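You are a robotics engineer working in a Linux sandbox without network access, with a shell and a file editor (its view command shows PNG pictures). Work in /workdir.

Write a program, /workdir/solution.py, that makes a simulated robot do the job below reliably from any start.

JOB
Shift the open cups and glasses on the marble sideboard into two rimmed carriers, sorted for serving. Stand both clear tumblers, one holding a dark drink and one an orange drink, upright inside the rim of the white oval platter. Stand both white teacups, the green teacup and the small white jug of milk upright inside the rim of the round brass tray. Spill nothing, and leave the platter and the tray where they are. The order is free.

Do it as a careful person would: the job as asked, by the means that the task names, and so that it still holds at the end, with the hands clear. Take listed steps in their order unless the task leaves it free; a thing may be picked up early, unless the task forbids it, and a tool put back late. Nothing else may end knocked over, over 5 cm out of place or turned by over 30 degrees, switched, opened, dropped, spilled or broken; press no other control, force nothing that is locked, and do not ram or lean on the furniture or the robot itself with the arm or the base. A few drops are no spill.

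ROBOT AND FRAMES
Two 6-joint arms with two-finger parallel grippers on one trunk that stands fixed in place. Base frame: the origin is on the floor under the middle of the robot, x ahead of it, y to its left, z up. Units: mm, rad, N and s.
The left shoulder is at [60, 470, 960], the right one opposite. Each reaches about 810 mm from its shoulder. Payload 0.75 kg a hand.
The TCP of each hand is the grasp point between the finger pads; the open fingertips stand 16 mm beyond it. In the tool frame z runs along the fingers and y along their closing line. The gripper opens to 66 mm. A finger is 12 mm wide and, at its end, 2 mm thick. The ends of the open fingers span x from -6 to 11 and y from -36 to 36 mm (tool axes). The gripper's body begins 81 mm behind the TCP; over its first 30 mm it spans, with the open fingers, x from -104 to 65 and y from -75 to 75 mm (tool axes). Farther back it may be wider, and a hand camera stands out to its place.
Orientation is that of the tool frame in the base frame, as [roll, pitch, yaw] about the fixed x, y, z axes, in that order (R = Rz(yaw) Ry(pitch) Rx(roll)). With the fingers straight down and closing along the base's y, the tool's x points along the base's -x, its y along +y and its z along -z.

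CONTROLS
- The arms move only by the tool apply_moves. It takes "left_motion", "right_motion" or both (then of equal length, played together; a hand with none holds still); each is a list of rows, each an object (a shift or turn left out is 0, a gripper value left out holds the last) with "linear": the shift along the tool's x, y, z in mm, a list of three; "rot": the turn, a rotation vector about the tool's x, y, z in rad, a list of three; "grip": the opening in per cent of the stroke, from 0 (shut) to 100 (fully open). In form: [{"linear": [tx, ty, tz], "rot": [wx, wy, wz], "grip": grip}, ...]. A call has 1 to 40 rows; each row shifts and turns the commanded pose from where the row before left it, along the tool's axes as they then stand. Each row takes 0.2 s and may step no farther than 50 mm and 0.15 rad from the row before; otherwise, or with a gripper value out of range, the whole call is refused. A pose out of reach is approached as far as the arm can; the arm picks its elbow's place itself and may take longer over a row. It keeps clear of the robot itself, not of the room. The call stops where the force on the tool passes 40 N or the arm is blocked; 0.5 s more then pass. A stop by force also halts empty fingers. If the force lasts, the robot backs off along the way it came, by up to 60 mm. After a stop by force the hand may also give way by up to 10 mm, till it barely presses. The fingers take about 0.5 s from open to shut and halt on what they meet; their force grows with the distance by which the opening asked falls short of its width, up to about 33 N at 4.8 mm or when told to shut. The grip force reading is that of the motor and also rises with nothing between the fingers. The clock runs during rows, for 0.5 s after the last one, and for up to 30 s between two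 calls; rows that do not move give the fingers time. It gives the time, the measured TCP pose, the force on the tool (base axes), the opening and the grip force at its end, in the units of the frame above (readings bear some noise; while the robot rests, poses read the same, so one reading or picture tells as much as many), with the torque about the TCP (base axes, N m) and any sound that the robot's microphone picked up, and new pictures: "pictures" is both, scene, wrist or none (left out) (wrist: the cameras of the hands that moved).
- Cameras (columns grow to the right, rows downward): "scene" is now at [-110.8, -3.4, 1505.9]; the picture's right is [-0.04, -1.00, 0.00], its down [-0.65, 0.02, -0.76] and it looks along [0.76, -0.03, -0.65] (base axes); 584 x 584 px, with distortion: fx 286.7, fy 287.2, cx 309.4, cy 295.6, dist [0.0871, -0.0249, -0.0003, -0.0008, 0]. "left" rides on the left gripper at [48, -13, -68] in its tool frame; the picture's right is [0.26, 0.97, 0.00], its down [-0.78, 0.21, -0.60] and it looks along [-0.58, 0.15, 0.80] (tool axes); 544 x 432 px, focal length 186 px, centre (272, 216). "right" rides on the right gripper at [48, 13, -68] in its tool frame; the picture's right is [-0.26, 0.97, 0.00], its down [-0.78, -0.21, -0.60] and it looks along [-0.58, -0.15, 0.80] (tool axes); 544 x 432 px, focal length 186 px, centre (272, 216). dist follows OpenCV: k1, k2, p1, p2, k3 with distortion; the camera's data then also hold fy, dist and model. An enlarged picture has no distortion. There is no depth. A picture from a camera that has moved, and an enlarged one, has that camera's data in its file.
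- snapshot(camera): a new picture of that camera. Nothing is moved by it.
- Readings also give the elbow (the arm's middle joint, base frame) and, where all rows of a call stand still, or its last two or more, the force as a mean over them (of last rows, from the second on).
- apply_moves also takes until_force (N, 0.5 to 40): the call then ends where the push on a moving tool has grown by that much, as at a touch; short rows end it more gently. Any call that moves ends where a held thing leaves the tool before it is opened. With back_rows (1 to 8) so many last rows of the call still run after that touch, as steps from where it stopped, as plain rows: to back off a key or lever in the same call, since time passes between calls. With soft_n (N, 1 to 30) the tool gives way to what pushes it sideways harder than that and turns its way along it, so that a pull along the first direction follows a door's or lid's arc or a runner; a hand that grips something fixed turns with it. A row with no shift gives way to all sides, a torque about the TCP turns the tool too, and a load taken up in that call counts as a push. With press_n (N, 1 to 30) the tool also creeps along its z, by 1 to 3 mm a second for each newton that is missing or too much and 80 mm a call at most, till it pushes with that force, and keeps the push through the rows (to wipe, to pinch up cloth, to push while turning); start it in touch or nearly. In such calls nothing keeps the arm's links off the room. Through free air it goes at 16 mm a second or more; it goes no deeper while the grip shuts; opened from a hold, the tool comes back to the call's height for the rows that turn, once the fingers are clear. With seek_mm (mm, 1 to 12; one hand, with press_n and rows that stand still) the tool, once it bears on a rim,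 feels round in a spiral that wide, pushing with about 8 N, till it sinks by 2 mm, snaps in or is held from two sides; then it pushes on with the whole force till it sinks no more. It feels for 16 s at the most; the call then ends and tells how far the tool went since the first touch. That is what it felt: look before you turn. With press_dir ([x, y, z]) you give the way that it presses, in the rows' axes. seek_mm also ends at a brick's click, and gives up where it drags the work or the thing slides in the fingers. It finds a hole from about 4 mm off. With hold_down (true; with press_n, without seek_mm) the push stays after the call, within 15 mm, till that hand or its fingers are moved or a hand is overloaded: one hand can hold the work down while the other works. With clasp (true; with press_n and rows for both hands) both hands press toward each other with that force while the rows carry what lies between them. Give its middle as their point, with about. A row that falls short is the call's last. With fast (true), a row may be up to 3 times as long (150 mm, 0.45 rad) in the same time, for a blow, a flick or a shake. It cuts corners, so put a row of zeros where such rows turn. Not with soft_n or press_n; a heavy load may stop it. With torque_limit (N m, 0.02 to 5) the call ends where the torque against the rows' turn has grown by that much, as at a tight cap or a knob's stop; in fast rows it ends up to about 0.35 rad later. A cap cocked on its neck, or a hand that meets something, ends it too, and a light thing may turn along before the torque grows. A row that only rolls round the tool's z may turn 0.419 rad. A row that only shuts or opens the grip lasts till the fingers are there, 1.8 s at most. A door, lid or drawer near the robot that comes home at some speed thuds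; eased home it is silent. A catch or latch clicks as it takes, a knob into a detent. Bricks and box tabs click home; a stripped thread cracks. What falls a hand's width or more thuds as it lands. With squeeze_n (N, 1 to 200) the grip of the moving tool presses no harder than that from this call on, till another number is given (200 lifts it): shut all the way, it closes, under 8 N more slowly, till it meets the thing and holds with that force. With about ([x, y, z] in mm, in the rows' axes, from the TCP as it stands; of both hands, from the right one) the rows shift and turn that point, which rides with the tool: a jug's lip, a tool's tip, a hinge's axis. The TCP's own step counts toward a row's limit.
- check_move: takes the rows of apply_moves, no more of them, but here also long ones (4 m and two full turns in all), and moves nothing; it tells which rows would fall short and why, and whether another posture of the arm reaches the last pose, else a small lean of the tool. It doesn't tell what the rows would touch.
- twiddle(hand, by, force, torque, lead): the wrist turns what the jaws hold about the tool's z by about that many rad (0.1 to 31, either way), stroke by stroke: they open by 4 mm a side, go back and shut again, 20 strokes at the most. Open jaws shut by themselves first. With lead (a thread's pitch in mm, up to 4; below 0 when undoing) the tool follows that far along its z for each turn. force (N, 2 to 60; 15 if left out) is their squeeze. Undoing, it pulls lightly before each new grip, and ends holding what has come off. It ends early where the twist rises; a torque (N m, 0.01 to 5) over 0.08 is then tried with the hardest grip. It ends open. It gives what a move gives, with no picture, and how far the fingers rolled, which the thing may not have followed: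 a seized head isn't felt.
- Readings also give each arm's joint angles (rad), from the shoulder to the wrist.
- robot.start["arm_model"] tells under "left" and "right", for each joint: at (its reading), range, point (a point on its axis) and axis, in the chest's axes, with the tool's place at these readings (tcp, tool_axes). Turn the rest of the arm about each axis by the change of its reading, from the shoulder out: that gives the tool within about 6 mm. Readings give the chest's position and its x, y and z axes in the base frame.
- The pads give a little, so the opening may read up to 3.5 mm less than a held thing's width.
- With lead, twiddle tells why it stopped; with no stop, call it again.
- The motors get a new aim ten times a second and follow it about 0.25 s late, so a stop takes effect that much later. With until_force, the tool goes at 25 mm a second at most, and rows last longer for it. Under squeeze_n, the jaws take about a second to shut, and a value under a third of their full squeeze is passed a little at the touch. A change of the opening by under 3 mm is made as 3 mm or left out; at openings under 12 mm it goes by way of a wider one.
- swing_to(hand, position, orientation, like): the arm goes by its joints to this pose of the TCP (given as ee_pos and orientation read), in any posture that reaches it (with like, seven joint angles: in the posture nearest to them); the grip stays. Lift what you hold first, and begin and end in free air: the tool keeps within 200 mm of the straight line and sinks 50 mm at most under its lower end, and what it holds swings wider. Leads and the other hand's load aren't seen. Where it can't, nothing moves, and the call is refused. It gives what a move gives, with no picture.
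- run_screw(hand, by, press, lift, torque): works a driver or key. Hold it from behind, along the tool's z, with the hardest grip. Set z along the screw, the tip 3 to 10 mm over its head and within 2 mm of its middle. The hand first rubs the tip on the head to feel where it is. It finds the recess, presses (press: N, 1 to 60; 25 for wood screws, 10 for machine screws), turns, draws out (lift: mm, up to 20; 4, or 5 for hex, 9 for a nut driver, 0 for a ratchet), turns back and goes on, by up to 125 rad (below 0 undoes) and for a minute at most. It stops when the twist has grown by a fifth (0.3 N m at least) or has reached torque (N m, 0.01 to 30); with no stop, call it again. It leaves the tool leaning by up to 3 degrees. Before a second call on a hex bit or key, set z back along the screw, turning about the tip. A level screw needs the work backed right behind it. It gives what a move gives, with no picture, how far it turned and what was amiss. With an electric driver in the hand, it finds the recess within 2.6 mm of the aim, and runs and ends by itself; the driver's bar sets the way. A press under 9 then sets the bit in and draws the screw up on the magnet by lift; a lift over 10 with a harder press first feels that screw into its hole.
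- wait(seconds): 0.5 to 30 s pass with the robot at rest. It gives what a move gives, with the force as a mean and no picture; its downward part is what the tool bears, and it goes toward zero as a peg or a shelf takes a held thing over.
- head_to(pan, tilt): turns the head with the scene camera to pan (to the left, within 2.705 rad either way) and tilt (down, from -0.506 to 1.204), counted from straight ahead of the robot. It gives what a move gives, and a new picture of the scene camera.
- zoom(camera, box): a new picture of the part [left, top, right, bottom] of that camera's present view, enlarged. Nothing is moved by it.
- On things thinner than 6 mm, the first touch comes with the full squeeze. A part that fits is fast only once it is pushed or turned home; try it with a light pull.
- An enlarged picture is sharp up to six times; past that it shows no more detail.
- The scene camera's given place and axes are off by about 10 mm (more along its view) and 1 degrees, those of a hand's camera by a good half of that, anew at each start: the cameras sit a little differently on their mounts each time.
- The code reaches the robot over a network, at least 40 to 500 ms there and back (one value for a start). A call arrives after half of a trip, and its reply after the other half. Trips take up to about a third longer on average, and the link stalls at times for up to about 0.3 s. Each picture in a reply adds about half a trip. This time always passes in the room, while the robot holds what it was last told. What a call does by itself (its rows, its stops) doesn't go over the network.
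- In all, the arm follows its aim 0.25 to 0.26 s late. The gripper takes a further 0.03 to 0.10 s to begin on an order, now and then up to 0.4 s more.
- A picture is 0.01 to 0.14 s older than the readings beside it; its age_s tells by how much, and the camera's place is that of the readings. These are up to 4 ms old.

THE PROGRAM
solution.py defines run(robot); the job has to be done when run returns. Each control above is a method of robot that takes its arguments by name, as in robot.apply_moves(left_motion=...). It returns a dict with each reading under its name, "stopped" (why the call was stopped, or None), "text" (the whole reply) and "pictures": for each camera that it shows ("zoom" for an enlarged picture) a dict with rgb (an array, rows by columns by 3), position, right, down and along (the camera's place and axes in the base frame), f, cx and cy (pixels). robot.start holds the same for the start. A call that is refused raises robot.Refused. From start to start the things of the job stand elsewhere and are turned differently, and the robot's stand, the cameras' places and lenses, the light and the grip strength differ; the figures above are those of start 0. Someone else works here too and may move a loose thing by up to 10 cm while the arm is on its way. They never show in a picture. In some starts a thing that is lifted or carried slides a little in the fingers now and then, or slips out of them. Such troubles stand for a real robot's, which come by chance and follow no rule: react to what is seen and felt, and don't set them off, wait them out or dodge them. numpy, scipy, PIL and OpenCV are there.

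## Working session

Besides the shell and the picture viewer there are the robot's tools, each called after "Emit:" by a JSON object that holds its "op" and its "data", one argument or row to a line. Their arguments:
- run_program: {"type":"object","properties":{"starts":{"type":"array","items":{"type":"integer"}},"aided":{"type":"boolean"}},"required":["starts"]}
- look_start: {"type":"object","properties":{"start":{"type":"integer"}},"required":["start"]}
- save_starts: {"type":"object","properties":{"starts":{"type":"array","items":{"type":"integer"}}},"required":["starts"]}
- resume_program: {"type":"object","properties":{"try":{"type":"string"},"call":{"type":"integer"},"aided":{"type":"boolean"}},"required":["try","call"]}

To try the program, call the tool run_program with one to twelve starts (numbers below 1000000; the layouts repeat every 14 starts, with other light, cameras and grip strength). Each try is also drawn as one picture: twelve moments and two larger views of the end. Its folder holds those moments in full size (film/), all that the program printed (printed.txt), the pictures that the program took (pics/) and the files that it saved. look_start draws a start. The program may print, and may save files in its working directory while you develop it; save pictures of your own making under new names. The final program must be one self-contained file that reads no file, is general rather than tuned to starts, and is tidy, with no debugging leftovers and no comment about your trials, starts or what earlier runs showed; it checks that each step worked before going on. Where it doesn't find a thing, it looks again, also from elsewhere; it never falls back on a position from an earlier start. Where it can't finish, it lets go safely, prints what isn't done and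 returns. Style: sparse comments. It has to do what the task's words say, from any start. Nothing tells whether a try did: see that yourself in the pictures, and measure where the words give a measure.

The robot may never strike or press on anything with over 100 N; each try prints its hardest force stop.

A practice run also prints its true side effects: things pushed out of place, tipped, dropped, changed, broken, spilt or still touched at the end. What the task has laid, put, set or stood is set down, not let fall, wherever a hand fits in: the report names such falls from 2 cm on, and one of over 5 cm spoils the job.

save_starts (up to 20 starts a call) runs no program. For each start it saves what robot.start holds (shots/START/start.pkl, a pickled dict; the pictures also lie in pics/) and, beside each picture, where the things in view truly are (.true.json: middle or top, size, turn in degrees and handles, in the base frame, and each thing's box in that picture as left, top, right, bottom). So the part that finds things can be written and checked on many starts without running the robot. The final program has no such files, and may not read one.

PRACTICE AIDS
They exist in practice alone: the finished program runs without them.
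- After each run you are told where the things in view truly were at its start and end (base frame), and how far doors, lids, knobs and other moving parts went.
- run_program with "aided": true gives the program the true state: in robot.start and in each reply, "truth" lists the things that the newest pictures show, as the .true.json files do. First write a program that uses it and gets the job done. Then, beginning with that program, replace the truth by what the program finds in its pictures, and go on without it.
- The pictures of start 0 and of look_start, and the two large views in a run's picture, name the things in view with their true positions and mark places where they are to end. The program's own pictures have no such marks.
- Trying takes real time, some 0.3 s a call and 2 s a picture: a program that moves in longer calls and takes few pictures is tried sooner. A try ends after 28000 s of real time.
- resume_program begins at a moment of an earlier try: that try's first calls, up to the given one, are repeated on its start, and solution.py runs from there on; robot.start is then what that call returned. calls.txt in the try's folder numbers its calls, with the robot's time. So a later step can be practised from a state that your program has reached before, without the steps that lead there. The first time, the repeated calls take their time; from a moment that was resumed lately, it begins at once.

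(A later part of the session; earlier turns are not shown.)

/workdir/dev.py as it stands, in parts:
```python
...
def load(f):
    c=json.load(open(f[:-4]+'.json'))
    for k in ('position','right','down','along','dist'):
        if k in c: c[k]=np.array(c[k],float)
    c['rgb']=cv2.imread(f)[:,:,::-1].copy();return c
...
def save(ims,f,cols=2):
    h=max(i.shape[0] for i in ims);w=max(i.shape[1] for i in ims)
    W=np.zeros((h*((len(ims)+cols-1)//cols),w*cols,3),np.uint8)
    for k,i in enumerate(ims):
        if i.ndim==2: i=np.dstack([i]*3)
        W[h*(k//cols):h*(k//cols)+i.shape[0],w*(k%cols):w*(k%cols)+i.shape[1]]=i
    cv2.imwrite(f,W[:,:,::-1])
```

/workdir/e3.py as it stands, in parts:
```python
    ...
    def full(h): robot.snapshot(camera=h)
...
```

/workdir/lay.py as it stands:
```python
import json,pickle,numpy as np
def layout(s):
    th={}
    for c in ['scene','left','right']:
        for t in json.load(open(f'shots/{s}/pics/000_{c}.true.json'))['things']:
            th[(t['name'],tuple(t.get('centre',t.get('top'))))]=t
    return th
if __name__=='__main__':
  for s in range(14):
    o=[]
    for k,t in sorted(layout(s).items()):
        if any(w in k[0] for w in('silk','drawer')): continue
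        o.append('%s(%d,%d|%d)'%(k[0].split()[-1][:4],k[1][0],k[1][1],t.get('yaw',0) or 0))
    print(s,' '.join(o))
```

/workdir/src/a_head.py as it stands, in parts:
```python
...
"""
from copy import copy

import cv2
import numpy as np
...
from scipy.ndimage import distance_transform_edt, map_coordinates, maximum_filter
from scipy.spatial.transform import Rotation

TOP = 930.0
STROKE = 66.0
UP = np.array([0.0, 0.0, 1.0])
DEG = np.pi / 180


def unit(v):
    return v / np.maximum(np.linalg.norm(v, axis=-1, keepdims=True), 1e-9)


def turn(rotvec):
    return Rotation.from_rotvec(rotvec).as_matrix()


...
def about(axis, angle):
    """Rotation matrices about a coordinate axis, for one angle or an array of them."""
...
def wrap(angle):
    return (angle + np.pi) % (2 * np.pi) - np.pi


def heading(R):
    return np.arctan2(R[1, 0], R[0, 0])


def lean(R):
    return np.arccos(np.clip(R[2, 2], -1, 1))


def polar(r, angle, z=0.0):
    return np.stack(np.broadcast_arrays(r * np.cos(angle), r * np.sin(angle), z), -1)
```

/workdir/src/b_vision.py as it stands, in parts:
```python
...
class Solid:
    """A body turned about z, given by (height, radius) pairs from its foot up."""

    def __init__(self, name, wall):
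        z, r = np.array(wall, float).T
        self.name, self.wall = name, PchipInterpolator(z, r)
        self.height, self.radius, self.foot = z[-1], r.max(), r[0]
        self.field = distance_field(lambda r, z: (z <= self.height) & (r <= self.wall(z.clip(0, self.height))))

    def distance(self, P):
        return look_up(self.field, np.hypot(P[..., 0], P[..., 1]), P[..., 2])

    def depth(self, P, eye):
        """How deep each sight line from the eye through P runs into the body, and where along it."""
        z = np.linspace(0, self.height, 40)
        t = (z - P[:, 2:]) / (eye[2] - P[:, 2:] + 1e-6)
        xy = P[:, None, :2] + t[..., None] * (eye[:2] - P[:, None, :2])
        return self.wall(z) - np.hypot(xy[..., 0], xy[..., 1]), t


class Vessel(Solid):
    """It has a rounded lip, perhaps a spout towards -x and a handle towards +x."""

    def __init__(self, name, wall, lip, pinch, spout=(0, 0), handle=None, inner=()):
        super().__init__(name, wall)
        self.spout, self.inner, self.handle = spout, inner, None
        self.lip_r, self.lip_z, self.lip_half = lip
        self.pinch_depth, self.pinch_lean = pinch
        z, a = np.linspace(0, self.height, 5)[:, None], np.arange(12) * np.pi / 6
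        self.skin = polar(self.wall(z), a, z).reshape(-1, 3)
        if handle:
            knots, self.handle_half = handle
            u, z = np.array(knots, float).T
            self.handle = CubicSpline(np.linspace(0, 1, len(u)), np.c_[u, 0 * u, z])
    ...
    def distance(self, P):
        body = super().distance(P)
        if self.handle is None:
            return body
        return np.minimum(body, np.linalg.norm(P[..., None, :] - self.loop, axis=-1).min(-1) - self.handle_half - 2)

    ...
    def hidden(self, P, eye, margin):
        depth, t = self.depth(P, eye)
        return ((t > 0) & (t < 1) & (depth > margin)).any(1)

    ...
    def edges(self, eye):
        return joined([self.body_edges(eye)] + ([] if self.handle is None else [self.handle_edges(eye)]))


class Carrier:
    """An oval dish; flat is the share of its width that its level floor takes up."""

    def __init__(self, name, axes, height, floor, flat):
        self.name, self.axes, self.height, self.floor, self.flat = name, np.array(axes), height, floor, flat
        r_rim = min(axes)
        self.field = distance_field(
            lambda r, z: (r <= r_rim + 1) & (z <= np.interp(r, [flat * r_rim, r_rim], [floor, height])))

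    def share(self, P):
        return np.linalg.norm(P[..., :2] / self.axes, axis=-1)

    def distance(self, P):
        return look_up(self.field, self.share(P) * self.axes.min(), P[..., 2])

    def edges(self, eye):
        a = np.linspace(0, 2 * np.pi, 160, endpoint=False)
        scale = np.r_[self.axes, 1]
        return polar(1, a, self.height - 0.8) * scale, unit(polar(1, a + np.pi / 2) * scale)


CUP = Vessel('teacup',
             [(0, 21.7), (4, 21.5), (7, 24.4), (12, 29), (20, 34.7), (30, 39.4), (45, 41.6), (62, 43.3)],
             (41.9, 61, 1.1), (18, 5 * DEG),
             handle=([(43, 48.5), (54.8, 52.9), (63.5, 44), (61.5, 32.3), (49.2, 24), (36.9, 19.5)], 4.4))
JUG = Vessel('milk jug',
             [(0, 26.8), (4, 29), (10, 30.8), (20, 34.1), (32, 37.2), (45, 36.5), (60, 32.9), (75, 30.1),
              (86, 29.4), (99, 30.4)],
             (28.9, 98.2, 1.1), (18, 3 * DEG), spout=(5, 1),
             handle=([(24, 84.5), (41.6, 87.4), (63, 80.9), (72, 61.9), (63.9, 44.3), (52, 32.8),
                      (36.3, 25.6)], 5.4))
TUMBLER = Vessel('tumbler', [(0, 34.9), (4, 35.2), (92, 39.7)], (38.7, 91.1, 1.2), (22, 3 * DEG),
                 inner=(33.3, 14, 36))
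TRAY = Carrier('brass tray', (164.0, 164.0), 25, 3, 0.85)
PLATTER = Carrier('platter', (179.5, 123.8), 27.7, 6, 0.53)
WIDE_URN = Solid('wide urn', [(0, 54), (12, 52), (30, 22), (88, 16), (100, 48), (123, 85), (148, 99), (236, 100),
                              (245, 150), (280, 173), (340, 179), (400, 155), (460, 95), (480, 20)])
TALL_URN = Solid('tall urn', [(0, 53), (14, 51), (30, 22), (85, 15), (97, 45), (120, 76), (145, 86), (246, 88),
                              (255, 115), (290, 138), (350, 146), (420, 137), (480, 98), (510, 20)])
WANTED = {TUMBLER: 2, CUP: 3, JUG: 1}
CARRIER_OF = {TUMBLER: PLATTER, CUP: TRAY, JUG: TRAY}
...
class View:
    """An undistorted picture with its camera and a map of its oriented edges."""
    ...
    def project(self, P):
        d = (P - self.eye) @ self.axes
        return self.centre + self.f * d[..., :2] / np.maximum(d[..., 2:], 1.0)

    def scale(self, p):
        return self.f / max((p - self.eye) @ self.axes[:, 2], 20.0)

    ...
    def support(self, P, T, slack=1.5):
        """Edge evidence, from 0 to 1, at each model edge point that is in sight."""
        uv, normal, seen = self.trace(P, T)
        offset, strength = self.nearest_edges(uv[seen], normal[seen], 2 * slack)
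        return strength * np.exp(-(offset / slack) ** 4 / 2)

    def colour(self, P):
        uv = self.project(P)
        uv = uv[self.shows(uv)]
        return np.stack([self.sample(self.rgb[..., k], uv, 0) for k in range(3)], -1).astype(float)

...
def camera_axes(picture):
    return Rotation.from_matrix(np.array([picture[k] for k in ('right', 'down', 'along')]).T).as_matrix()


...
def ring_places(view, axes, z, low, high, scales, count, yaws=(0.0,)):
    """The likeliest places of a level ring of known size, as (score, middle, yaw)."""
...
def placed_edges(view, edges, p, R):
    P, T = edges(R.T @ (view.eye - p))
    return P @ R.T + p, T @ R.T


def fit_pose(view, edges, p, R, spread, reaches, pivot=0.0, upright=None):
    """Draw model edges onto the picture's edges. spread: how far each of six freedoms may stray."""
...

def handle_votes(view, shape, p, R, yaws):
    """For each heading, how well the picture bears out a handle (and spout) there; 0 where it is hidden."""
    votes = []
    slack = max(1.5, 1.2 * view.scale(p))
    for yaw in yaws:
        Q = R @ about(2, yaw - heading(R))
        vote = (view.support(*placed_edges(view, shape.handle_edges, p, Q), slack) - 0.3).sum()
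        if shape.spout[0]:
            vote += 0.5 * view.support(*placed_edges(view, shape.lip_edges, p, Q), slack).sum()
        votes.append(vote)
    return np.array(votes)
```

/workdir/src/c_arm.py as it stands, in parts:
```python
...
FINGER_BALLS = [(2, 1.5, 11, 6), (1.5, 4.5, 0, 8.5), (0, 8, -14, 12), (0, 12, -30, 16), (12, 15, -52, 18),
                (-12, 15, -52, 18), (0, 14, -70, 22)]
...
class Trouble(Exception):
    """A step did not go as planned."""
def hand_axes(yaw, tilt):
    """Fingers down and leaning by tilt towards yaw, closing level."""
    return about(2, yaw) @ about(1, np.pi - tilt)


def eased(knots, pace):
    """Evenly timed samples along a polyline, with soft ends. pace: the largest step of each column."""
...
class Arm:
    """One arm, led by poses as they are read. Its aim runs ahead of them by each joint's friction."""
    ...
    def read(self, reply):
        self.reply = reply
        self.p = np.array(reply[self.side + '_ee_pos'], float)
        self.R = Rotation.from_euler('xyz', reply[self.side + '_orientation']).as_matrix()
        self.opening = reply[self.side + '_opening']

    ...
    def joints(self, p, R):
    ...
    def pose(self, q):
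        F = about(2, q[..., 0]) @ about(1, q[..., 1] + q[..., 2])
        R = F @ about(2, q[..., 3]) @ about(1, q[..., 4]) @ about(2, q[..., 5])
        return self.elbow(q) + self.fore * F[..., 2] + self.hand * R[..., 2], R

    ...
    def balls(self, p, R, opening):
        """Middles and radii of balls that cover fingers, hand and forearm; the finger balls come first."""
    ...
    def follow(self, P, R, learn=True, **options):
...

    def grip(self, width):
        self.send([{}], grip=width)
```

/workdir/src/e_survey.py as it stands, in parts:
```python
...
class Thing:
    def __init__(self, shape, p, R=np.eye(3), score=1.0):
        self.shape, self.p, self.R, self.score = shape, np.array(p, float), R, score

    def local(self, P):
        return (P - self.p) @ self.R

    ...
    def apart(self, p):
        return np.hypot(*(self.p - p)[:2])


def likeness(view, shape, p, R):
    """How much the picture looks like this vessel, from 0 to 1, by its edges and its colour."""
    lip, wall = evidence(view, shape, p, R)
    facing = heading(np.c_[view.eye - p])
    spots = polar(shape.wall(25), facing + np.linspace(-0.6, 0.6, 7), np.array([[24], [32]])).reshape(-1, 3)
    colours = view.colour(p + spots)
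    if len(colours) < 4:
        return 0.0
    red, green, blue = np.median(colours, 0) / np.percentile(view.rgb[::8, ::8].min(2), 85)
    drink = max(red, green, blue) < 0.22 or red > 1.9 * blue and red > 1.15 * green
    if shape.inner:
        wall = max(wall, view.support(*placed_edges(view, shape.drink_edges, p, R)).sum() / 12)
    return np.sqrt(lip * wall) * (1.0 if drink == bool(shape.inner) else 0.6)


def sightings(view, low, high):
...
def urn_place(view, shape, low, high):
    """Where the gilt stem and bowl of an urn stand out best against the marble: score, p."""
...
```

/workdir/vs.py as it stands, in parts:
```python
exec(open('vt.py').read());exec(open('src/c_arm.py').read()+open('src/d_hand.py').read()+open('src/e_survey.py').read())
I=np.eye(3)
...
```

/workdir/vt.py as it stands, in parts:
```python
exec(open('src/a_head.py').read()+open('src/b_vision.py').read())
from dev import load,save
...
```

```bash
cd /workdir && python3 - <<'EOF'
s=open('/workdir/src/b_vision.py').read()
s=s.replace('''    """A body turned about z, given by (height, radius) pairs from its foot up."""

''','''    """A body turned about z, given by (height, radius) pairs from its foot up."""

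    berth, span = 14.0, 180.0

''')
s=s.replace('''    """It has a rounded lip, perhaps a spout towards -x and a handle towards +x."""

''','''    """It has a rounded lip, perhaps a spout towards -x and a handle towards +x."""

    berth, span = 5.0, 80.0

''')
s=s.replace('''    """An oval dish; flat is the share of its width that its level floor takes up."""

''','''    """An oval dish; flat is the share of its width that its level floor takes up."""

    berth, span = 0.0, 180.0

''')
s=s.replace("(164.0, 164.0)","(163.6, 163.6)").replace("(179.5, 123.8)","(180.0, 124.2)")
s=s.replace('''    def colour(self, P):''','''    def block(self, middles, radii):
        for p, r in zip(middles, radii):
            cv2.circle(self.free, tuple(int(v) for v in self.project(p).clip(-9999, 9999)), int(r * self.scale(p)), 0, -1)

    def colour(self, P):''')
s=s.replace('''def handle_votes(view, shape, p, R, yaws):
    """For each heading, how well the picture bears out a handle (and spout) there; 0 where it is hidden."""
    votes = []
    slack = max(1.5, 1.2 * view.scale(p))
    for yaw in yaws:''','''def handle_votes(view, shape, p, R):
    """For each heading, how well the picture bears out a handle (and spout) there; 0 where it is hidden."""
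    votes = []
    slack = max(1.5, 1.2 * view.scale(p))
    for yaw in HEADINGS:''')
open('/workdir/src/b_vision.py','w').write(s)
s=open('/workdir/src/a_head.py').read()
s=s.replace('''DEG = np.pi / 180
''','''DEG = np.pi / 180
HEADINGS = np.arange(0, 360, 5) * DEG
''')
s=s.replace('''def lean(R):''','''def bearing(v):
    return np.arctan2(v[..., 1], v[..., 0])


def lean(R):''')
s=s.replace('''from copy import copy
''','''from copy import copy
from itertools import permutations
''')
s=s.replace('''from scipy.spatial.transform''','''from scipy.sparse import coo_matrix
from scipy.sparse.csgraph import dijkstra
from scipy.spatial.transform''')
open('/workdir/src/a_head.py','w').write(s)
s=open('/workdir/src/e_survey.py').read()
s=s.replace("facing = heading(np.c_[view.eye - p])","facing = bearing(view.eye - p)")
s+='''

class HeadCamera:
    """Takes enlarged views. The tray, which lies level, shows how the camera sits on its mount."""

    def __init__(self, robot):
        self.robot, self.pan, self.wide = robot, None, None
        self.shift, self.twist = np.zeros(3), np.eye(3)

    def look(self, p, half, aside=0.0):
        pan = 0.5 * float(np.clip(round(p[1] / 500), -1, 1)) + aside
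        if pan != self.pan:
            self.pan, self.wide = pan, self.robot.head_to(pan=pan, tilt=0.72)['pictures']['scene']
        wide, size = self.wide, np.array(self.wide['rgb'].shape[1::-1])
        *xy, depth = (p - np.array(wide['position'])) @ camera_axes(wide)
        xy = np.array(xy) / depth
        k1, k2 = wide.get('dist', (0, 0))[:2]
        uv = [wide['cx'], wide['cy']] + wide['f'] * xy * (1 + k1 * (xy @ xy) + k2 * (xy @ xy) ** 2)
        half = int(np.clip(half * wide['f'] / depth, size.min() / 12, size.min() / 2))
        uv = np.clip(uv, half, size - half).astype(int)
        picture = self.robot.zoom(camera='scene', box=np.r_[uv - half, uv + half].tolist())['pictures']['zoom']
        axes = camera_axes(picture)
        return View(picture, picture['position'] + axes @ self.shift, axes @ self.twist)

    def level(self, view, p, R):
        Q = turn(np.cross(R[:, 2], UP))
        self.shift = self.twist @ view.axes.T @ UP * (TOP - (view.eye + Q @ (p - view.eye))[2]) + self.shift
        self.twist = self.twist @ view.axes.T @ Q @ view.axes


def carrier_fit(view, shape, p, R, loose=False):
    height, tilt = (20, 1.5 * DEG) if loose else (1.5, 0.3 * DEG)
    p, R = fit_pose(view, shape.edges, p, R, [15, 15, height, tilt, tilt, 1e-4 if shape is TRAY else 0.1],
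                    (6, 4, 3, 2, 1.5, 1, 1))
    votes = view.support(*placed_edges(view, shape.edges, p, R))
    return Thing(shape, p, R, votes.sum() / max(len(votes), 40))


class Sideboard:
    """What stands where, as it was last seen."""

    def __init__(self, robot):
        self.head, self.carriers, self.urns, self.vessels = HeadCamera(robot), {}, [], []

    @property
    def things(self):
        return [*self.carriers.values(), *self.urns, *self.vessels]

    def served(self, vessel):
        carrier = self.carriers[CARRIER_OF[vessel.shape]]
        return carrier.shape.share(carrier.local(vessel.p + polar(vessel.shape.radius, HEADINGS))).max() < 1

    def floor(self, p):
        return TOP + max(c.shape.floor * (c.shape.share(c.local(p)) < 1) for c in self.carriers.values())

    def glances(self, x, y, half):
        """Views of a place, each from another turn of the head and wider than the last."""
        for aside, wider in ((0.0, 1.0), (0.25, 1.3), (-0.25, 1.3)):
            yield self.head.look(np.array([x, y, TOP + 40]), half * wider, aside)

    def find_carrier(self, shape, loose=False):
        known = self.carriers.get(shape)
        if known:
            found = carrier_fit(self.head.look(known.p, 240), shape, known.p, known.R)
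            if found.score > 0.5:
                return found
        scales = np.arange(0.96, 1.05, 0.02) if loose else (1.0,)
        yaws = (0.0,) if shape is TRAY else np.arange(0, 180, 6) * DEG
        for view in self.glances(480, 0, 420):
            places = ring_places(view, shape.axes, TOP + shape.height, (300, -380), (700, 380), scales, 1, yaws)
            for _, rim, yaw in places:
                found = carrier_fit(view, shape, rim - shape.height * UP, about(2, yaw), loose)
                if found.score > 0.5:
                    if loose:
                        self.head.level(view, found.p, found.R)
                    return found
        raise Trouble(f'the {shape.name} is not in sight')

    def find_urn(self, shape, side):
        low, high = np.sort([(480, 200 * side), (900, 680 * side)], 0)
        for view in self.glances(640, 430 * side, 330):
            score, p = urn_place(view, shape, low, high)
            if score > 0.6:
                return Thing(shape, p)
        raise Trouble(f'the {shape.name} is not in sight')

    def find_vessels(self, views):
        """Take the best sightings that do not overlap, and the handles' headings from the same views."""
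        found = sorted(((thing, view) for view, low, high in views for thing in sightings(view, low, high)),
                       key=lambda pair: -pair[0].score)
        before, self.vessels = self.vessels, []
        for thing, view in found:
            room = all(thing.apart(other.p) > 0.8 * (thing.shape.radius + other.shape.radius) for other in self.vessels)
            if thing.score < 0.44 or not room or thing.shape not in self.missing():
                continue
            thing.votes = sum(0.8 * old.votes for old in before if old.shape is thing.shape and old.apart(thing.p) < 5)
            thing.view = view
            thing.vote(view, thing.p, thing.R)
            thing.p[2] = self.floor(thing.p)
            self.vessels.append(thing)

    def missing(self):
        return [shape for shape, n in WANTED.items() for _ in range(n - sum(v.shape is shape for v in self.vessels))]

    def strips(self, half, aside=0.0):
        for y in (-620, -370, -125, 125, 370, 620):
            yield self.head.look(np.array([480, y, TOP + 40]), half, aside), (230, y - 165), (700, y + 165)

    def survey(self):
        if not self.urns:
            self.find_carrier(TRAY, loose=True)
            self.urns = [self.find_urn(WIDE_URN, 1), self.find_urn(TALL_URN, -1)]
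        for shape in (TRAY, PLATTER):
            found = self.find_carrier(shape)
            self.carriers[shape] = Thing(shape, np.r_[found.p[:2], TOP], about(2, heading(found.R)))
        views = list(self.strips(260))
        self.find_vessels(views)
        if self.missing():
            self.find_vessels(views + list(self.strips(220, 0.2)))
'''
s=s.replace('''        self.shape, self.p, self.R, self.score = shape, np.array(p, float), R, score
''','''        self.shape, self.p, self.R, self.score, self.votes = shape, np.array(p, float), R, score, 0
''')
s=s.replace('''        return np.hypot(*(self.p - p)[:2])
''','''        return np.hypot(*(self.p - p)[:2])

    def vote(self, view, p, R):
        """Add what a view of the vessel at p, R tells of its handle's heading."""
        if self.shape.handle is not None:
            self.votes = self.votes + handle_votes(view, self.shape, p, R)
        self.R = about(2, HEADINGS[np.argmax(self.votes)])
''')
s=s.replace("            thing.view = view\n","")
open('/workdir/src/e_survey.py','w').write(s)

s=open('/workdir/src/c_arm.py').read()
s=s.replace('''    def grip(self, width):''','''    def tucked(self, waist):
        """The joint angles of the arm drawn in, clear above the cups and short of the flowers."""
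        return self.joints(np.r_[self.shoulder[:2], 0] + polar(200, waist, TOP + 200), hand_axes(waist, 25 * DEG))

    def sweep(self, knots):
        return self.pose(eased(knots, [0.1, 0.08, 0.1, 0.12, 0.12, 0.14]))

    def tour(self, knots, **options):
        self.follow(*self.sweep([self.joints(self.p, self.R), *knots]), **options)

    def grip(self, width):''')
open('/workdir/src/c_arm.py','w').write(s)
EOF
cat > src/f_plan.py <<'EOF'


# ---------------------------------------------------------------- planning

NARROW = 32.0
LIFTS = np.array([16.0, 31.0, 46.0, 82.0, 118.0])
RESERVED = Vessel('free place', [(0, 41), (99, 41)], (41, 99, 1), (0, 0))


def clearance(things, P, radii=0.0):
    """The least room that balls, listed along the last axis but one, leave to the things."""
    room = np.full(P.shape[:-1], 120.0)
    for thing in things:
        near = np.abs(P[..., :2] - thing.p[:2]).max(-1) < thing.shape.span + 90
        room[near] = np.minimum(room[near], thing.distance(P[near]) - thing.shape.berth)
    return (room - radii).min(-1)


def crowding(room):
    return np.where(room > 0, 8 * np.exp(-room.clip(0) / 7), np.inf)


def strain(arm, p, R):
    q = arm.joints(p, R)
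    leeway = arm.leeway(q)
    return np.where(leeway > 0, 2 * np.exp(-leeway.clip(0) / 0.12) + 0.3 * q[..., 3] ** 2, np.inf)


def hand_cost(arm, things, p, R, opening):
    return strain(arm, p, R) + crowding(clearance(things, *arm.balls(p, R, opening)))


def applied(R, v):
    return (R @ v[..., None])[..., 0]


def pinches(shape):
    """Tool poses, in a vessel's frame, that pinch its wall at the rim, with what speaks against each."""
    phi, side, tilt = np.mgrid[0:360:10, -90:91:180, 12:55:7].reshape(3, -1) * DEG
    G = turn(polar(shape.pinch_lean, phi + np.pi / 2)) @ hand_axes(phi + side, tilt)
    half = shape.pinch_depth / 2
    pad = np.stack(np.broadcast_arrays(2, 0, 16 - half / np.cos(tilt)), -1)
    g = polar(shape.wall(shape.height - half) - 1.3, phi, shape.height - half) - applied(G, pad)
    cost = ((tilt - 32 * DEG) / (14 * DEG)) ** 2
    if shape.handle is not None:
        cost += np.exp((55 * DEG - np.abs(wrap(phi))) / (8 * DEG))
    if shape.spout[0]:
        cost += np.exp((np.abs(wrap(phi)) - 130 * DEG) / (8 * DEG))
    return g[cost < 7], G[cost < 7], cost[cost < 7]


def stations(shape, p, R):
    """The places of the tool at a pinch, just above the rim, and drawn back to look."""
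    above = p + (shape.pinch_depth + 12) * UP
    return p, above, above - 45 * R[..., 2]


def way_in(arm, p, R):
    """Joint angles that lead from the tucked arm to a pose near the vessels."""
    gate = p - polar(50, bearing(p - arm.shoulder))
    gate[2] = max(gate[2], TOP + 150)
    q = arm.joints(gate, R)
    return [arm.tucked(q[0]), q, arm.joints(p, R)]


def station_cost(arm, things, shape, p, R, openings):
    return sum(hand_cost(arm, things, place, R, opening) for place, opening in zip(stations(shape, p, R), openings)) / 2


def covered(arm, eye, P, p, R):
    """The share of the points P that the hand hides from the eye."""
    middles, radii = arm.balls(p, R, 0.0)
    way = unit(eye - P)[..., :, None, :]
    to = middles[..., None, :, :] - P[..., :, None, :]
    along = (to * way).sum(-1).clip(0)
    return ((to * to).sum(-1) - along ** 2 < radii ** 2).any(-1).mean(-1)


def carry_route(arm, things, shape, g, G, start, goal):
    """A low way for the held vessel between two (place, heading) pairs: cost, places, headings."""
    (a, yaw_a), (b, yaw_b), step = start, goal, 14.0
    front = min(a[0], b[0], *(thing.p[0] - 0.78 * thing.shape.axes.min() for thing in things if thing.shape is TRAY))
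    low, high = np.minimum(a, b) - 140, np.maximum(a, b) + 120
    low[0] = front - step / 2
    x, y = (a[k] + step * np.arange(np.ceil((low[k] - a[k]) / step), (high[k] - a[k]) / step) for k in (0, 1))
    nodes = np.stack(np.meshgrid(x, y, TOP + LIFTS, indexing='ij'), -1)
    turn_a = yaw_a - bearing(a - arm.shoulder)
    turn_b = turn_a + wrap(yaw_b - bearing(b - arm.shoulder) - turn_a)

    def headings(P):
        gone, left = (np.linalg.norm((P - end)[..., :2], axis=-1) for end in (a, b))
        return bearing(P - arm.shoulder) + turn_a + (turn_b - turn_a) * gone / (gone + left + 1e-6)

    Q = about(2, headings(nodes))
    skin = nodes[..., None, :] + shape.skin @ np.swapaxes(Q, -1, -2)
    cost = (1 + (nodes[..., 2] - TOP) / 35 + crowding(clearance(things, skin))
            + hand_cost(arm, things, nodes + Q @ g, Q @ G, 4.0)).ravel()
    index, flat = np.arange(cost.size).reshape(nodes.shape[:3]), nodes.reshape(-1, 3)
    padded = np.pad(index, 1, constant_values=-1)
    pairs = np.concatenate([np.c_[index.ravel(), padded[i:, j:, k:][:len(x), :len(y), :len(LIFTS)].ravel()]
                            for i, j, k in np.ndindex(3, 3, 3) if (i, j, k) > (1, 1, 1)])
    i, j = pairs[(pairs[:, 1] >= 0) & np.isfinite(cost[pairs].sum(1))].T
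    lengths = np.linalg.norm(flat[i] - flat[j], axis=1) * (cost[i] + cost[j]) / 2
    first, last = (np.linalg.norm(flat - end - LIFTS[0] * UP, axis=1).argmin() for end in (a, b))
    total, back = dijkstra(coo_matrix((lengths, (i, j)), (cost.size,) * 2), False, last, True)
    if not np.isfinite(total[first]):
        return np.inf, None, None
    chain = [first]
    while chain[-1] != last:
        chain.append(back[chain[-1]])
    P = np.r_[[a + LIFTS[0] * UP], flat[chain[1:-1]], [b + LIFTS[0] * UP]]
    for _ in range(2):
        P[1:-1, :2] = (P[:-2, :2] + 2 * P[1:-1, :2] + P[2:, :2]) / 4
    return total[first], P, headings(P)


class Plan:
    """How one vessel is pinched (g, G in its own frame), carried and set down."""

    def __init__(self, cost, arm, vessel, g, G, places, headings):
        self.cost, self.arm, self.vessel, self.g, self.G = cost, arm, vessel, g, G
        self.places, self.headings = places, headings


def plan_shift(arm, board, eye, vessel, places, reserved):
    """The cheapest plan that takes a vessel to one of the places, or None."""
    shape, others = vessel.shape, [thing for thing in board.things if thing is not vessel]
    carrier = board.carriers[CARRIER_OF[shape]]
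    g, G, cost = pinches(shape)
    p, R = vessel.p + g @ vessel.R.T, vessel.R @ G
    cost = cost + station_cost(arm, others, shape, p, R, (NARROW, NARROW, STROKE))
    middles, radii = arm.balls(p, R, NARROW)
    fingers = 2 * len(FINGER_BALLS)
    cost += crowding(clearance([vessel], middles[:, fingers:], radii[fingers:] - 12)) / 2
    best = np.argsort(cost)[:min(70, np.isfinite(cost).sum())]
    pick, place, swing = (v.ravel() for v in np.meshgrid(best, range(len(places)), np.arange(-60, 61, 10) * DEG))
    if not len(pick):
        return None
    g, G, goal = g[pick], G[pick], np.array(places)[place]
    yaw = bearing(goal - arm.shoulder) + swing - bearing(-G[..., 0])
    Q = about(2, yaw)
    set_p, set_R, skin = goal + applied(Q, g), Q @ G, goal[:, None] + shape.skin @ np.swapaxes(Q, 1, 2)
    cost = cost[pick] + station_cost(arm, others, shape, set_p, set_R, (NARROW,) * 3)
    for k, spot in enumerate(places):
        neighbours = [t for t in others if t is not carrier]
        neighbours += [Thing(RESERVED, other) for other in reserved if np.linalg.norm(other - spot) > 60]
        cost[place == k] += crowding(clearance(neighbours, skin[place == k]) + 4) / 2
    cost += np.exp((carrier.shape.share(carrier.local(skin)).max(1) - 0.97) / 0.025)
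    cost += 3 * covered(arm, eye, skin[:, 12:60:3], set_p + LIFTS[0] * UP, set_R) ** 2
    cost += 0.3 * wrap(swing - bearing(-R[pick][..., 0]) + bearing(vessel.p - arm.shoulder)) ** 2
    for _ in range(6):
        k = cost.argmin()
        if not np.isfinite(cost[k]):
            break
        ends = (p[pick[k]], R[pick[k]]), (set_p[k], set_R[k])
        ways = [arm.sweep(way_in(arm, stations(shape, *end)[2], end[1])) for end in ends]
        transit = [hand_cost(arm, others, *way, STROKE).max() for way in ways]
        if np.isfinite(sum(transit)):
            length, *route = carry_route(arm, others, shape, g[k], G[k], (vessel.p, heading(vessel.R)), (goal[k], yaw[k]))
            if np.isfinite(length):
                return Plan(cost[k] + sum(transit) / 2 + length / 500, arm, vessel, g[k], G[k], *route)
        cost[np.linalg.norm(g - g[k], axis=1) < 12] = np.inf
    return None


def allot_places(board, shape, owners):
    """Free places on a carrier, shared out to the arms that are to fill them: (arm, place), far ones first."""
    carrier = board.carriers[shape]
    standing = [v for v in board.vessels if shape.share(carrier.local(v.p)) < 1 and board.served(v)]
    if shape is TRAY:
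        patterns = [polar(90.0, a + np.arange(4) * np.pi / 2) for a in np.arange(0, 90, 3) * DEG]
    else:
        patterns = [np.array([[-51.0 + x, 0, 0], [51.0 + x, 0, 0]]) for x in range(-8, 9, 4)]
    options = []
    for pattern in patterns:
        spots = carrier.p + pattern @ carrier.R.T + shape.floor * UP
        for order in permutations(spots, len(owners)):
            cost = sum((np.hypot(*(spot - arm.shoulder)[:2]) / 650) ** 8 for arm, spot in zip(owners, order)) * (shape is TRAY)
            cost += sum(np.exp((105 - v.apart(spot)) / 8) for v in standing for spot in order)
            options.append((cost + 0.1 * np.abs(pattern.mean(0)).sum(), list(zip(owners, order))))
    shares = min(options, key=lambda option: option[0])[1]
    return sorted(shares, key=lambda share: -np.linalg.norm(share[1] - share[0].shoulder))


def next_plan(arms, board, eye, setbacks):
    """The easiest shift that is left. The jug goes last, as its height would hinder the hand."""
    todo = [v for v in board.vessels if not board.served(v)]
    nearest = {v: min(arms, key=lambda arm: v.apart(arm.shoulder)) for v in todo}
    plans = []
    for shape in (TRAY, PLATTER):
        due = [v for v in todo if CARRIER_OF[v.shape] is shape]
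        shares = allot_places(board, shape, [nearest[v] for v in due])
        reserved = [spot for _, spot in shares]
        for vessel in due:
            own = [spot for arm, spot in shares if arm is nearest[vessel]]
            plan = (plan_shift(nearest[vessel], board, eye, vessel, own[:1], reserved)
                    or plan_shift(nearest[vessel], board, eye, vessel, reserved, reserved))
            if plan:
                plan.cost += 30 * (vessel.shape is JUG) + setbacks(vessel)
                plans.append(plan)
    return min(plans, key=lambda plan: plan.cost, default=None)
EOF
cat > pt.py <<'EOF'
exec(''.join(open('src/%s.py'%n).read() for n in('a_head','b_vision','c_arm','d_hand','e_survey','f_plan')))
from lay import layout
from dev import save
import pickle,time,sys
np.set_printoptions(precision=1,suppress=True,linewidth=200)
class FakeRobot:
    Refused=KeyError
    def __init__(s,k): s.start=pickle.load(open(f'shots/{k}/start.pkl','rb'))
    def swing_to(s,**k): return s.start
def board_of(k):
    b=Sideboard(None)
    for (n,c),t in layout(k).items():
        y=(t.get('yaw') or 0)*DEG;c=np.r_[c[:2],TOP]
        if n=='teacup': b.vessels.append(Thing(CUP,c-polar(13,y),about(2,y)))
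        elif n=='milk jug': b.vessels.append(Thing(JUG,c-polar(20,y),about(2,y)))
        elif n=='tumbler': b.vessels.append(Thing(TUMBLER,c))
        elif n=='brass tray': b.carriers[TRAY]=Thing(TRAY,c)
        elif n=='platter': b.carriers[PLATTER]=Thing(PLATTER,c,about(2,y));b.urns=[Thing(WIDE_URN,c+[115,625,0]),Thing(TALL_URN,c+[230,-220,0])]
    return b
EYE=np.array([-120,0,1505.])
def px(P): return np.stack([780-P[...,1],760-P[...,0]],-1)*.5
def drawb(im,b,col):
    for t in b.things:
        if t.shape in(TRAY,PLATTER): P=t.p+t.shape.edges(None)[0]@t.R.T
        else: P=t.p+polar(t.shape.radius,HEADINGS)
        cv2.polylines(im,[px(P).astype(np.int32)],True,col)
        if getattr(t.shape,'handle',None) is not None: cv2.polylines(im,[px(t.p+polar(np.array([42,72]),heading(t.R))).astype(np.int32)],False,col,2)
def simulate(k,b=None,verbose=True):
    r=FakeRobot(k%14);arms=[Arm(r,s) for s in('left','right')];b=b or board_of(k)
    im=np.full((300,780,3),255,np.uint8);drawb(im,b,(150,150,150));out=[]
    for n in range(8):
        t0=time.time();pl=next_plan(arms,b,EYE,lambda v:0)
        if pl is None: break
        v,arm=pl.vessel,pl.arm;others=[t for t in b.things if t is not v]
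        p,R=v.p+v.R@pl.g,v.R@pl.G;Q=about(2,pl.headings);P=pl.places
        sp,sR=P[-1]-LIFTS[0]*UP+Q[-1]@pl.g,Q[-1]@pl.G
        c1=[clearance(others,*arm.balls(s,R,o)) for s,o in zip(stations(v.shape,p,R),(32,32,66))]
        c2=[clearance(others,*arm.balls(s,sR,32)) for s in stations(v.shape,sp,sR)]
        c3=clearance(others,*arm.balls(P+Q@pl.g,Q@pl.G,4)).min();c4=clearance(others,P[:,None]+v.shape.skin@np.swapaxes(Q,1,2)).min()
        out.append('%s%s c%.1f t%.0f ph%.0f pk%.0f st%.0f hd%.0f sk%.0f z%.0f lw%.2f r%.0f hid%.1f %.0fs'%(arm.side[0],v.shape.name[:3],pl.cost%30,np.degrees(np.arccos(-pl.G[2,2])),np.degrees(bearing(pl.g)),min(c1),min(c2),c3,c4,P[:,2].max()-TOP,arm.leeway(arm.joints(P+Q@pl.g,Q@pl.G)).min(),np.hypot(*(sp-arm.shoulder)[:2]),covered(arm,EYE,P[-1]+v.shape.skin[12:60:3]@Q[-1].T,sp+16*UP,sR),time.time()-t0))
        for a,c in zip(P[:-1],P[1:]): cv2.line(im,tuple(px(a).astype(int)),tuple(px(c).astype(int)),(int(min(255,(a[2]-TOP-16)*8)),0,255*int(a[2]<TOP+60)),2)
        for a,A in((p,R),(sp,sR)): cv2.line(im,tuple(px(a).astype(int)),tuple(px(a-100*A[:,2]).astype(int)),(0,160,0),2)
        cv2.putText(im,str(n+1),tuple(px(v.p).astype(int)+[-12,-4]),0,.45,(0,0,0))
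        v.p,v.R=P[-1]-LIFTS[0]*UP,Q[-1]
    drawb(im,b,(0,0,0));cv2.putText(im,'L%d'%k,(5,20),0,.6,(0,0,0))
    left=sum(not b.served(v) for v in b.vessels)
    if verbose or left: print('L',k,'LEFT' if left else '',left,'\n   '+'\n   '.join(out))
    return im
EOF
cat > /tmp/t.py <<'EOF'
exec(open('pt.py').read())
save([simulate(k) for k in (0,2,7,12)],'/tmp/m.png',2)
EOF
time python3 - < /tmp/t.py
```

```text
L 0  0 
   rtum c1.8 t33 ph-100 pk46 st61 hd61 sk16 z46 lw0.45 r576 hid0.1 10s
   rtum c1.8 t33 ph-120 pk38 st48 hd44 sk16 z46 lw0.48 r484 hid0.1 8s
   ltea c3.1 t33 ph138 pk78 st29 hd48 sk16 z46 lw0.19 r643 hid0.3 5s
   rtea c4.4 t33 ph138 pk78 st28 hd27 sk11 z82 lw0.34 r643 hid0.1 3s
   ltea c6.1 t47 ph81 pk9 st23 hd17 sk16 z46 lw0.47 r515 hid0.4 2s
   lmil c3.0 t33 ph-72 pk69 st58 hd37 sk16 z46 lw0.53 r502 hid0.2 1s
L 2 LEFT 1 
   rtum c2.1 t33 ph-90 pk59 st58 hd43 sk16 z46 lw0.35 r627 hid0.1 8s
   rtum c2.0 t33 ph140 pk45 st59 hd56 sk15 z46 lw0.57 r536 hid0.3 7s
   ltea c2.2 t33 ph-98 pk78 st41 hd40 sk16 z46 lw0.39 r624 hid0.1 6s
   ltea c5.9 t47 ph91 pk9 st29 hd18 sk16 z46 lw0.48 r510 hid0.4 3s
   lmil c2.3 t33 ph102 pk74 st42 hd24 sk16 z46 lw0.49 r449 hid0.1 2s
L 7  0 
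   rtum c1.8 t33 ph-70 pk60 st43 hd60 sk16 z46 lw0.45 r554 hid0.1 6s
   ltea c2.1 t26 ph139 pk78 st41 hd58 sk16 z46 lw0.38 r530 hid0.3 5s
   rtum c3.0 t33 ph150 pk17 st59 hd24 sk16 z46 lw0.53 r465 hid0.4 4s
   ltea c6.0 t47 ph91 pk9 st27 hd18 sk16 z46 lw0.42 r428 hid0.4 3s
   rtea c7.4 t33 ph-148 pk78 st41 hd43 sk16 z118 lw0.12 r658 hid0.5 3s
   lmil c2.4 t33 ph-108 pk33 st71 hd39 sk16 z46 lw0.43 r358 hid0.2 1s
L 12  0 
   rtum c1.8 t33 ph-90 pk58 st59 hd38 sk16 z46 lw0.46 r489 hid0.1 8s
   rtum c1.9 t33 ph120 pk55 st59 hd60 sk16 z46 lw0.50 r385 hid0.2 8s
   ltea c2.3 t33 ph98 pk66 st41 hd47 sk16 z46 lw0.39 r577 hid0.7 8s
   rtea c4.8 t33 ph98 pk78 st36 hd22 sk14 z82 lw0.53 r592 hid0.1 5s
   ltea c6.3 t47 ph81 pk9 st23 hd17 sk16 z46 lw0.41 r432 hid0.4 3s
   lmil c2.7 t33 ph72 pk40 st36 hd51 sk16 z46 lw0.48 r448 hid0.2 1s
real	1m55.465s
user	2m32.995s
sys	0m5.034s
```

View /tmp/m.png

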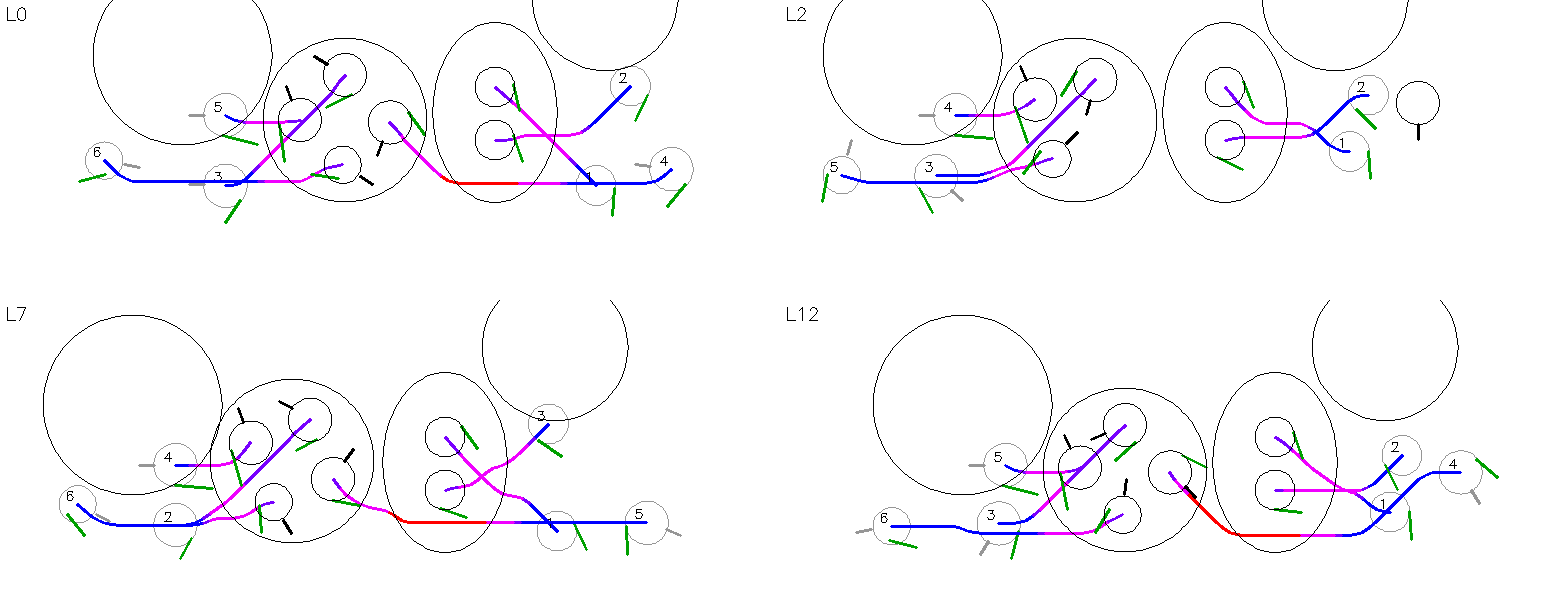

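```bash
cd /workdir && python3 - <<'EOF'
s=open('/workdir/src/f_plan.py').read()
s=s.replace("np.exp((105 - v.apart(spot)) / 8)","np.exp((2 * v.shape.radius + gap - v.apart(spot)) / 5)")
s=s.replace('''        patterns = [polar(90.0,''','''        gap, patterns = 36, [polar(90.0,''')
s=s.replace('''        patterns = [np.array([[-51.0''','''        gap, patterns = 15, [np.array([[-51.0''')
s=s.replace("plan.cost += 30 * (vessel.shape is JUG) + setbacks(vessel)","plan.cost += {CUP: 0, TUMBLER: 9, JUG: 40}[vessel.shape] + setbacks(vessel)")
s=s.replace('''                return Plan(cost[k] + sum(transit) / 2 + length / 500, arm''','''                aloft = max(0, route[0][:, 2].max() - TOP - LIFTS[2])
                return Plan(cost[k] + sum(transit) / 2 + length / 500 + aloft / 3, arm''')
s=s.replace("cost = (1 + (nodes[..., 2] - TOP) / 35 +","cost = (1 + ((nodes[..., 2] - TOP) / 38) ** 2 +")
open('/workdir/src/f_plan.py','w').write(s)
s=open('/workdir/pt.py').read()
s=s.replace("pl.cost%30","pl.cost-{CUP:0,TUMBLER:9,JUG:40}[v.shape]")
open('/workdir/pt.py','w').write(s)
EOF
cat > /tmp/t.py <<'EOF'
exec(open('pt.py').read())
ks=eval(sys.argv[1])
pickle.dump([simulate(k) for k in ks],open('/tmp/p%d.pkl'%ks[0],'wb'))
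EOF
export OMP_NUM_THREADS=1 OPENBLAS_NUM_THREADS=1; (python3 - "range(0,7)" < /tmp/t.py > /tmp/o1 2>&1 &  python3 - "range(7,14)" < /tmp/t.py > /tmp/o2 2>&1; wait); cat /tmp/o1 /tmp/o2; python3 -c "
import pickle;from dev import save
save(pickle.load(open('/tmp/p0.pkl','rb'))+pickle.load(open('/tmp/p7.pkl','rb')),'/tmp/m.png',2)"
```

```text
L 0  0 
   ltea c3.0 t33 ph138 pk78 st29 hd48 sk16 z46 lw0.19 r643 hid0.3 9s
   rtea c4.2 t33 ph128 pk42 st27 hd17 sk16 z46 lw0.31 r646 hid0.1 7s
   ltea c6.1 t47 ph81 pk9 st23 hd17 sk16 z46 lw0.47 r515 hid0.4 5s
   rtum c1.8 t33 ph-90 pk78 st58 hd58 sk16 z46 lw0.42 r583 hid0.1 4s
   rtum c1.8 t33 ph-120 pk38 st44 hd44 sk16 z46 lw0.47 r487 hid0.1 4s
   lmil c2.9 t33 ph-72 pk69 st58 hd37 sk16 z46 lw0.53 r506 hid0.2 2s
L 1  0 
   ltea c2.0 t33 ph-168 pk47 st41 hd33 sk16 z46 lw0.37 r599 hid0.1 11s
   ltea c6.2 t47 ph91 pk9 st25 hd18 sk16 z46 lw0.45 r473 hid0.4 7s
   rtum c1.9 t33 ph-90 pk66 st59 hd39 sk16 z46 lw0.45 r558 hid0.1 6s
   rtea c3.5 t33 ph-142 pk78 st35 hd36 sk16 z46 lw0.39 r637 hid0.1 4s
   rtum c1.6 t33 ph-90 pk52 st42 hd40 sk14 z46 lw0.42 r476 hid0.1 2s
   lmil c2.3 t33 ph88 pk32 st64 hd35 sk16 z46 lw0.63 r425 hid0.2 2s
L 2  0 
   ltea c2.1 t33 ph-98 pk78 st41 hd40 sk16 z46 lw0.39 r624 hid0.1 10s
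   ltea c5.9 t47 ph91 pk9 st29 hd18 sk13 z46 lw0.48 r510 hid0.4 9s
   rtum c2.1 t33 ph-90 pk59 st58 hd32 sk16 z46 lw0.35 r627 hid0.1 9s
   rtea c6.3 t47 ph109 pk65 st24 hd32 sk13 z46 lw0.16 r705 hid0.2 5s
   rtum c1.8 t33 ph-110 pk55 st41 hd39 sk16 z46 lw0.47 r546 hid0.1 3s
   lmil c2.1 t33 ph102 pk74 st44 hd24 sk14 z46 lw0.49 r450 hid0.1 1s
L 3  0 
   ltea c2.4 t33 ph138 pk75 st41 hd47 sk16 z46 lw0.37 r627 hid0.3 14s
   ltea c6.0 t47 ph81 pk9 st24 hd17 sk16 z46 lw0.31 r522 hid0.4 7s
   rtum c1.7 t33 ph-80 pk78 st57 hd57 sk16 z46 lw0.42 r606 hid0.1 8s
   rtea c4.5 t40 ph98 pk78 st34 hd35 sk16 z46 lw0.33 r668 hid0.1 5s
   rtum c1.9 t33 ph-110 pk40 st43 hd42 sk16 z46 lw0.45 r515 hid0.1 4s
   lmil c2.1 t33 ph82 pk32 st40 hd43 sk16 z46 lw0.46 r477 hid0.1 2s
L 4 LEFT 1 
   ltea c1.9 t33 ph-168 pk78 st41 hd32 sk16 z46 lw0.34 r617 hid0.1 12s
   ltea c5.9 t47 ph91 pk9 st29 hd18 sk13 z46 lw0.48 r511 hid0.4 10s
   rtum c2.0 t33 ph-90 pk30 st58 hd31 sk16 z46 lw0.35 r627 hid0.1 7s
   rtum c1.6 t33 ph140 pk47 st60 hd59 sk16 z46 lw0.45 r539 hid0.3 4s
   lmil c2.4 t33 ph-78 pk29 st33 hd32 sk13 z46 lw0.51 r464 hid0.0 4s
L 5  0 
   ltea c2.9 t33 ph108 pk78 st41 hd55 sk16 z46 lw0.22 r650 hid0.6 11s
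   rtea c5.6 t33 ph-82 pk78 st25 hd2 sk4 z46 lw0.34 r639 hid0.2 11s
   ltea c6.1 t47 ph81 pk9 st23 hd17 sk16 z46 lw0.47 r515 hid0.4 8s
   rtum c1.7 t33 ph-70 pk35 st50 hd29 sk16 z46 lw0.54 r589 hid0.1 7s
   rtum c1.5 t33 ph-90 pk78 st44 hd45 sk16 z46 lw0.43 r487 hid0.1 4s
   lmil c2.2 t33 ph82 pk78 st43 hd59 sk13 z46 lw0.61 r512 hid0.2 3s
L 6  0 
   ltea c2.8 t40 ph122 pk78 st40 hd46 sk16 z46 lw0.45 r650 hid0.1 13s
   rtea c4.3 t33 ph-162 pk78 st27 hd17 sk12 z46 lw0.31 r646 hid0.1 10s
   ltea c6.1 t47 ph81 pk9 st23 hd17 sk16 z46 lw0.47 r515 hid0.4 10s
   rtum c1.8 t33 ph-100 pk48 st61 hd28 sk16 z46 lw0.45 r576 hid0.1 6s
   rtum c1.5 t33 ph-90 pk78 st44 hd45 sk16 z46 lw0.44 r487 hid0.1 3s
   lmil c2.6 t33 ph98 pk30 st62 hd33 sk16 z46 lw0.64 r509 hid0.2 2s
L 7  0 
   ltea c2.0 t26 ph139 pk78 st41 hd58 sk16 z46 lw0.38 r530 hid0.3 9s
   rtea c5.7 t40 ph-88 pk78 st32 hd14 sk13 z46 lw0.24 r646 hid0.4 8s
   ltea c5.9 t47 ph91 pk9 st27 hd18 sk16 z46 lw0.42 r428 hid0.4 6s
   rtum c1.8 t33 ph-70 pk78 st43 hd60 sk16 z46 lw0.45 r554 hid0.1 4s
   rtum c3.0 t33 ph150 pk17 st59 hd24 sk16 z46 lw0.53 r468 hid0.4 3s
   lmil c2.2 t33 ph-108 pk33 st71 hd39 sk14 z46 lw0.43 r358 hid0.2 2s
L 8 LEFT 1 
   ltea c2.0 t33 ph138 pk73 st41 hd56 sk16 z46 lw0.43 r603 hid0.3 11s
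   ltea c5.9 t47 ph91 pk9 st29 hd18 sk13 z46 lw0.48 r510 hid0.4 10s
   rtum c2.1 t33 ph-60 pk40 st58 hd29 sk16 z46 lw0.35 r627 hid0.1 8s
   rtum c1.6 t33 ph-80 pk72 st41 hd39 sk16 z46 lw0.42 r546 hid0.1 5s
   lmil c2.1 t33 ph102 pk46 st49 hd33 sk13 z46 lw0.47 r444 hid0.1 4s
L 9  0 
   ltea c2.0 t33 ph-108 pk44 st41 hd26 sk13 z46 lw0.39 r599 hid0.1 9s
   ltea c6.2 t47 ph91 pk9 st25 hd18 sk16 z46 lw0.45 r473 hid0.4 8s
   rtum c1.7 t33 ph140 pk35 st67 hd43 sk16 z46 lw0.58 r545 hid0.2 7s
   rtea c4.0 t33 ph-72 pk78 st32 hd24 sk14 z46 lw0.42 r630 hid0.2 4s
   rtum c1.6 t33 ph-80 pk78 st42 hd40 sk16 z46 lw0.44 r475 hid0.1 3s
   lmil c2.3 t33 ph82 pk35 st49 hd48 sk16 z46 lw0.54 r430 hid0.1 2s
L 10  0 
   ltea c2.1 t33 ph138 pk73 st41 hd57 sk16 z46 lw0.36 r627 hid0.3 10s
   rtea c4.9 t40 ph-138 pk78 st34 hd16 sk16 z46 lw0.30 r655 hid0.4 8s
   ltea c6.0 t47 ph81 pk9 st24 hd17 sk16 z46 lw0.31 r523 hid0.4 7s
   rtum c1.8 t33 ph-80 pk78 st57 hd61 sk16 z46 lw0.42 r606 hid0.1 4s
   rtum c2.2 t33 ph-130 pk28 st46 hd35 sk16 z46 lw0.57 r508 hid0.1 3s
   lmil c3.1 t33 ph108 pk21 st55 hd24 sk16 z46 lw0.47 r457 hid0.2 1s
L 11  0 
   ltea c2.1 t33 ph-148 pk48 st41 hd28 sk16 z46 lw0.35 r634 hid0.1 11s
   ltea c6.0 t47 ph81 pk9 st24 hd17 sk16 z46 lw0.31 r523 hid0.4 8s
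   rtum c1.8 t33 ph-80 pk78 st57 hd47 sk16 z46 lw0.42 r606 hid0.1 6s
   rtea c4.1 t40 ph138 pk59 st34 hd39 sk16 z46 lw0.28 r668 hid0.2 5s
   rtum c1.7 t33 ph-110 pk39 st43 hd42 sk16 z46 lw0.49 r515 hid0.1 2s
   lmil c2.6 t33 ph-68 pk21 st33 hd18 sk16 z46 lw0.61 r491 hid0.0 1s
L 12  0 
   ltea c2.2 t33 ph98 pk66 st41 hd47 sk16 z46 lw0.39 r577 hid0.7 11s
   ltea c7.3 t47 ph91 pk9 st26 hd18 sk16 z46 lw0.32 r437 hid0.4 6s
   rtum c1.8 t33 ph-90 pk58 st59 hd38 sk16 z46 lw0.46 r489 hid0.1 7s
   rtea c3.7 t33 ph98 pk78 st35 hd25 sk16 z46 lw0.58 r595 hid0.1 7s
   rtum c1.7 t33 ph-110 pk61 st42 hd41 sk15 z46 lw0.44 r405 hid0.1 4s
   lmil c2.8 t33 ph82 pk30 st25 hd28 sk16 z46 lw0.55 r438 hid0.5 2s
L 13  0 
   ltea c2.2 t33 ph138 pk37 st41 hd47 sk16 z46 lw0.40 r586 hid0.4 18s
   rtea c3.5 t33 ph-142 pk78 st35 hd19 sk16 z46 lw0.32 r637 hid0.1 9s
   ltea c6.2 t47 ph91 pk9 st25 hd18 sk16 z46 lw0.45 r473 hid0.4 7s
   rtum c1.8 t33 ph-80 pk78 st55 hd59 sk16 z46 lw0.46 r564 hid0.1 8s
   rtum c1.9 t33 ph-110 pk67 st42 hd40 sk16 z46 lw0.43 r475 hid0.1 3s
   lmil c2.2 t33 ph82 pk39 st49 hd55 sk16 z46 lw0.54 r430 hid0.1 1s
```

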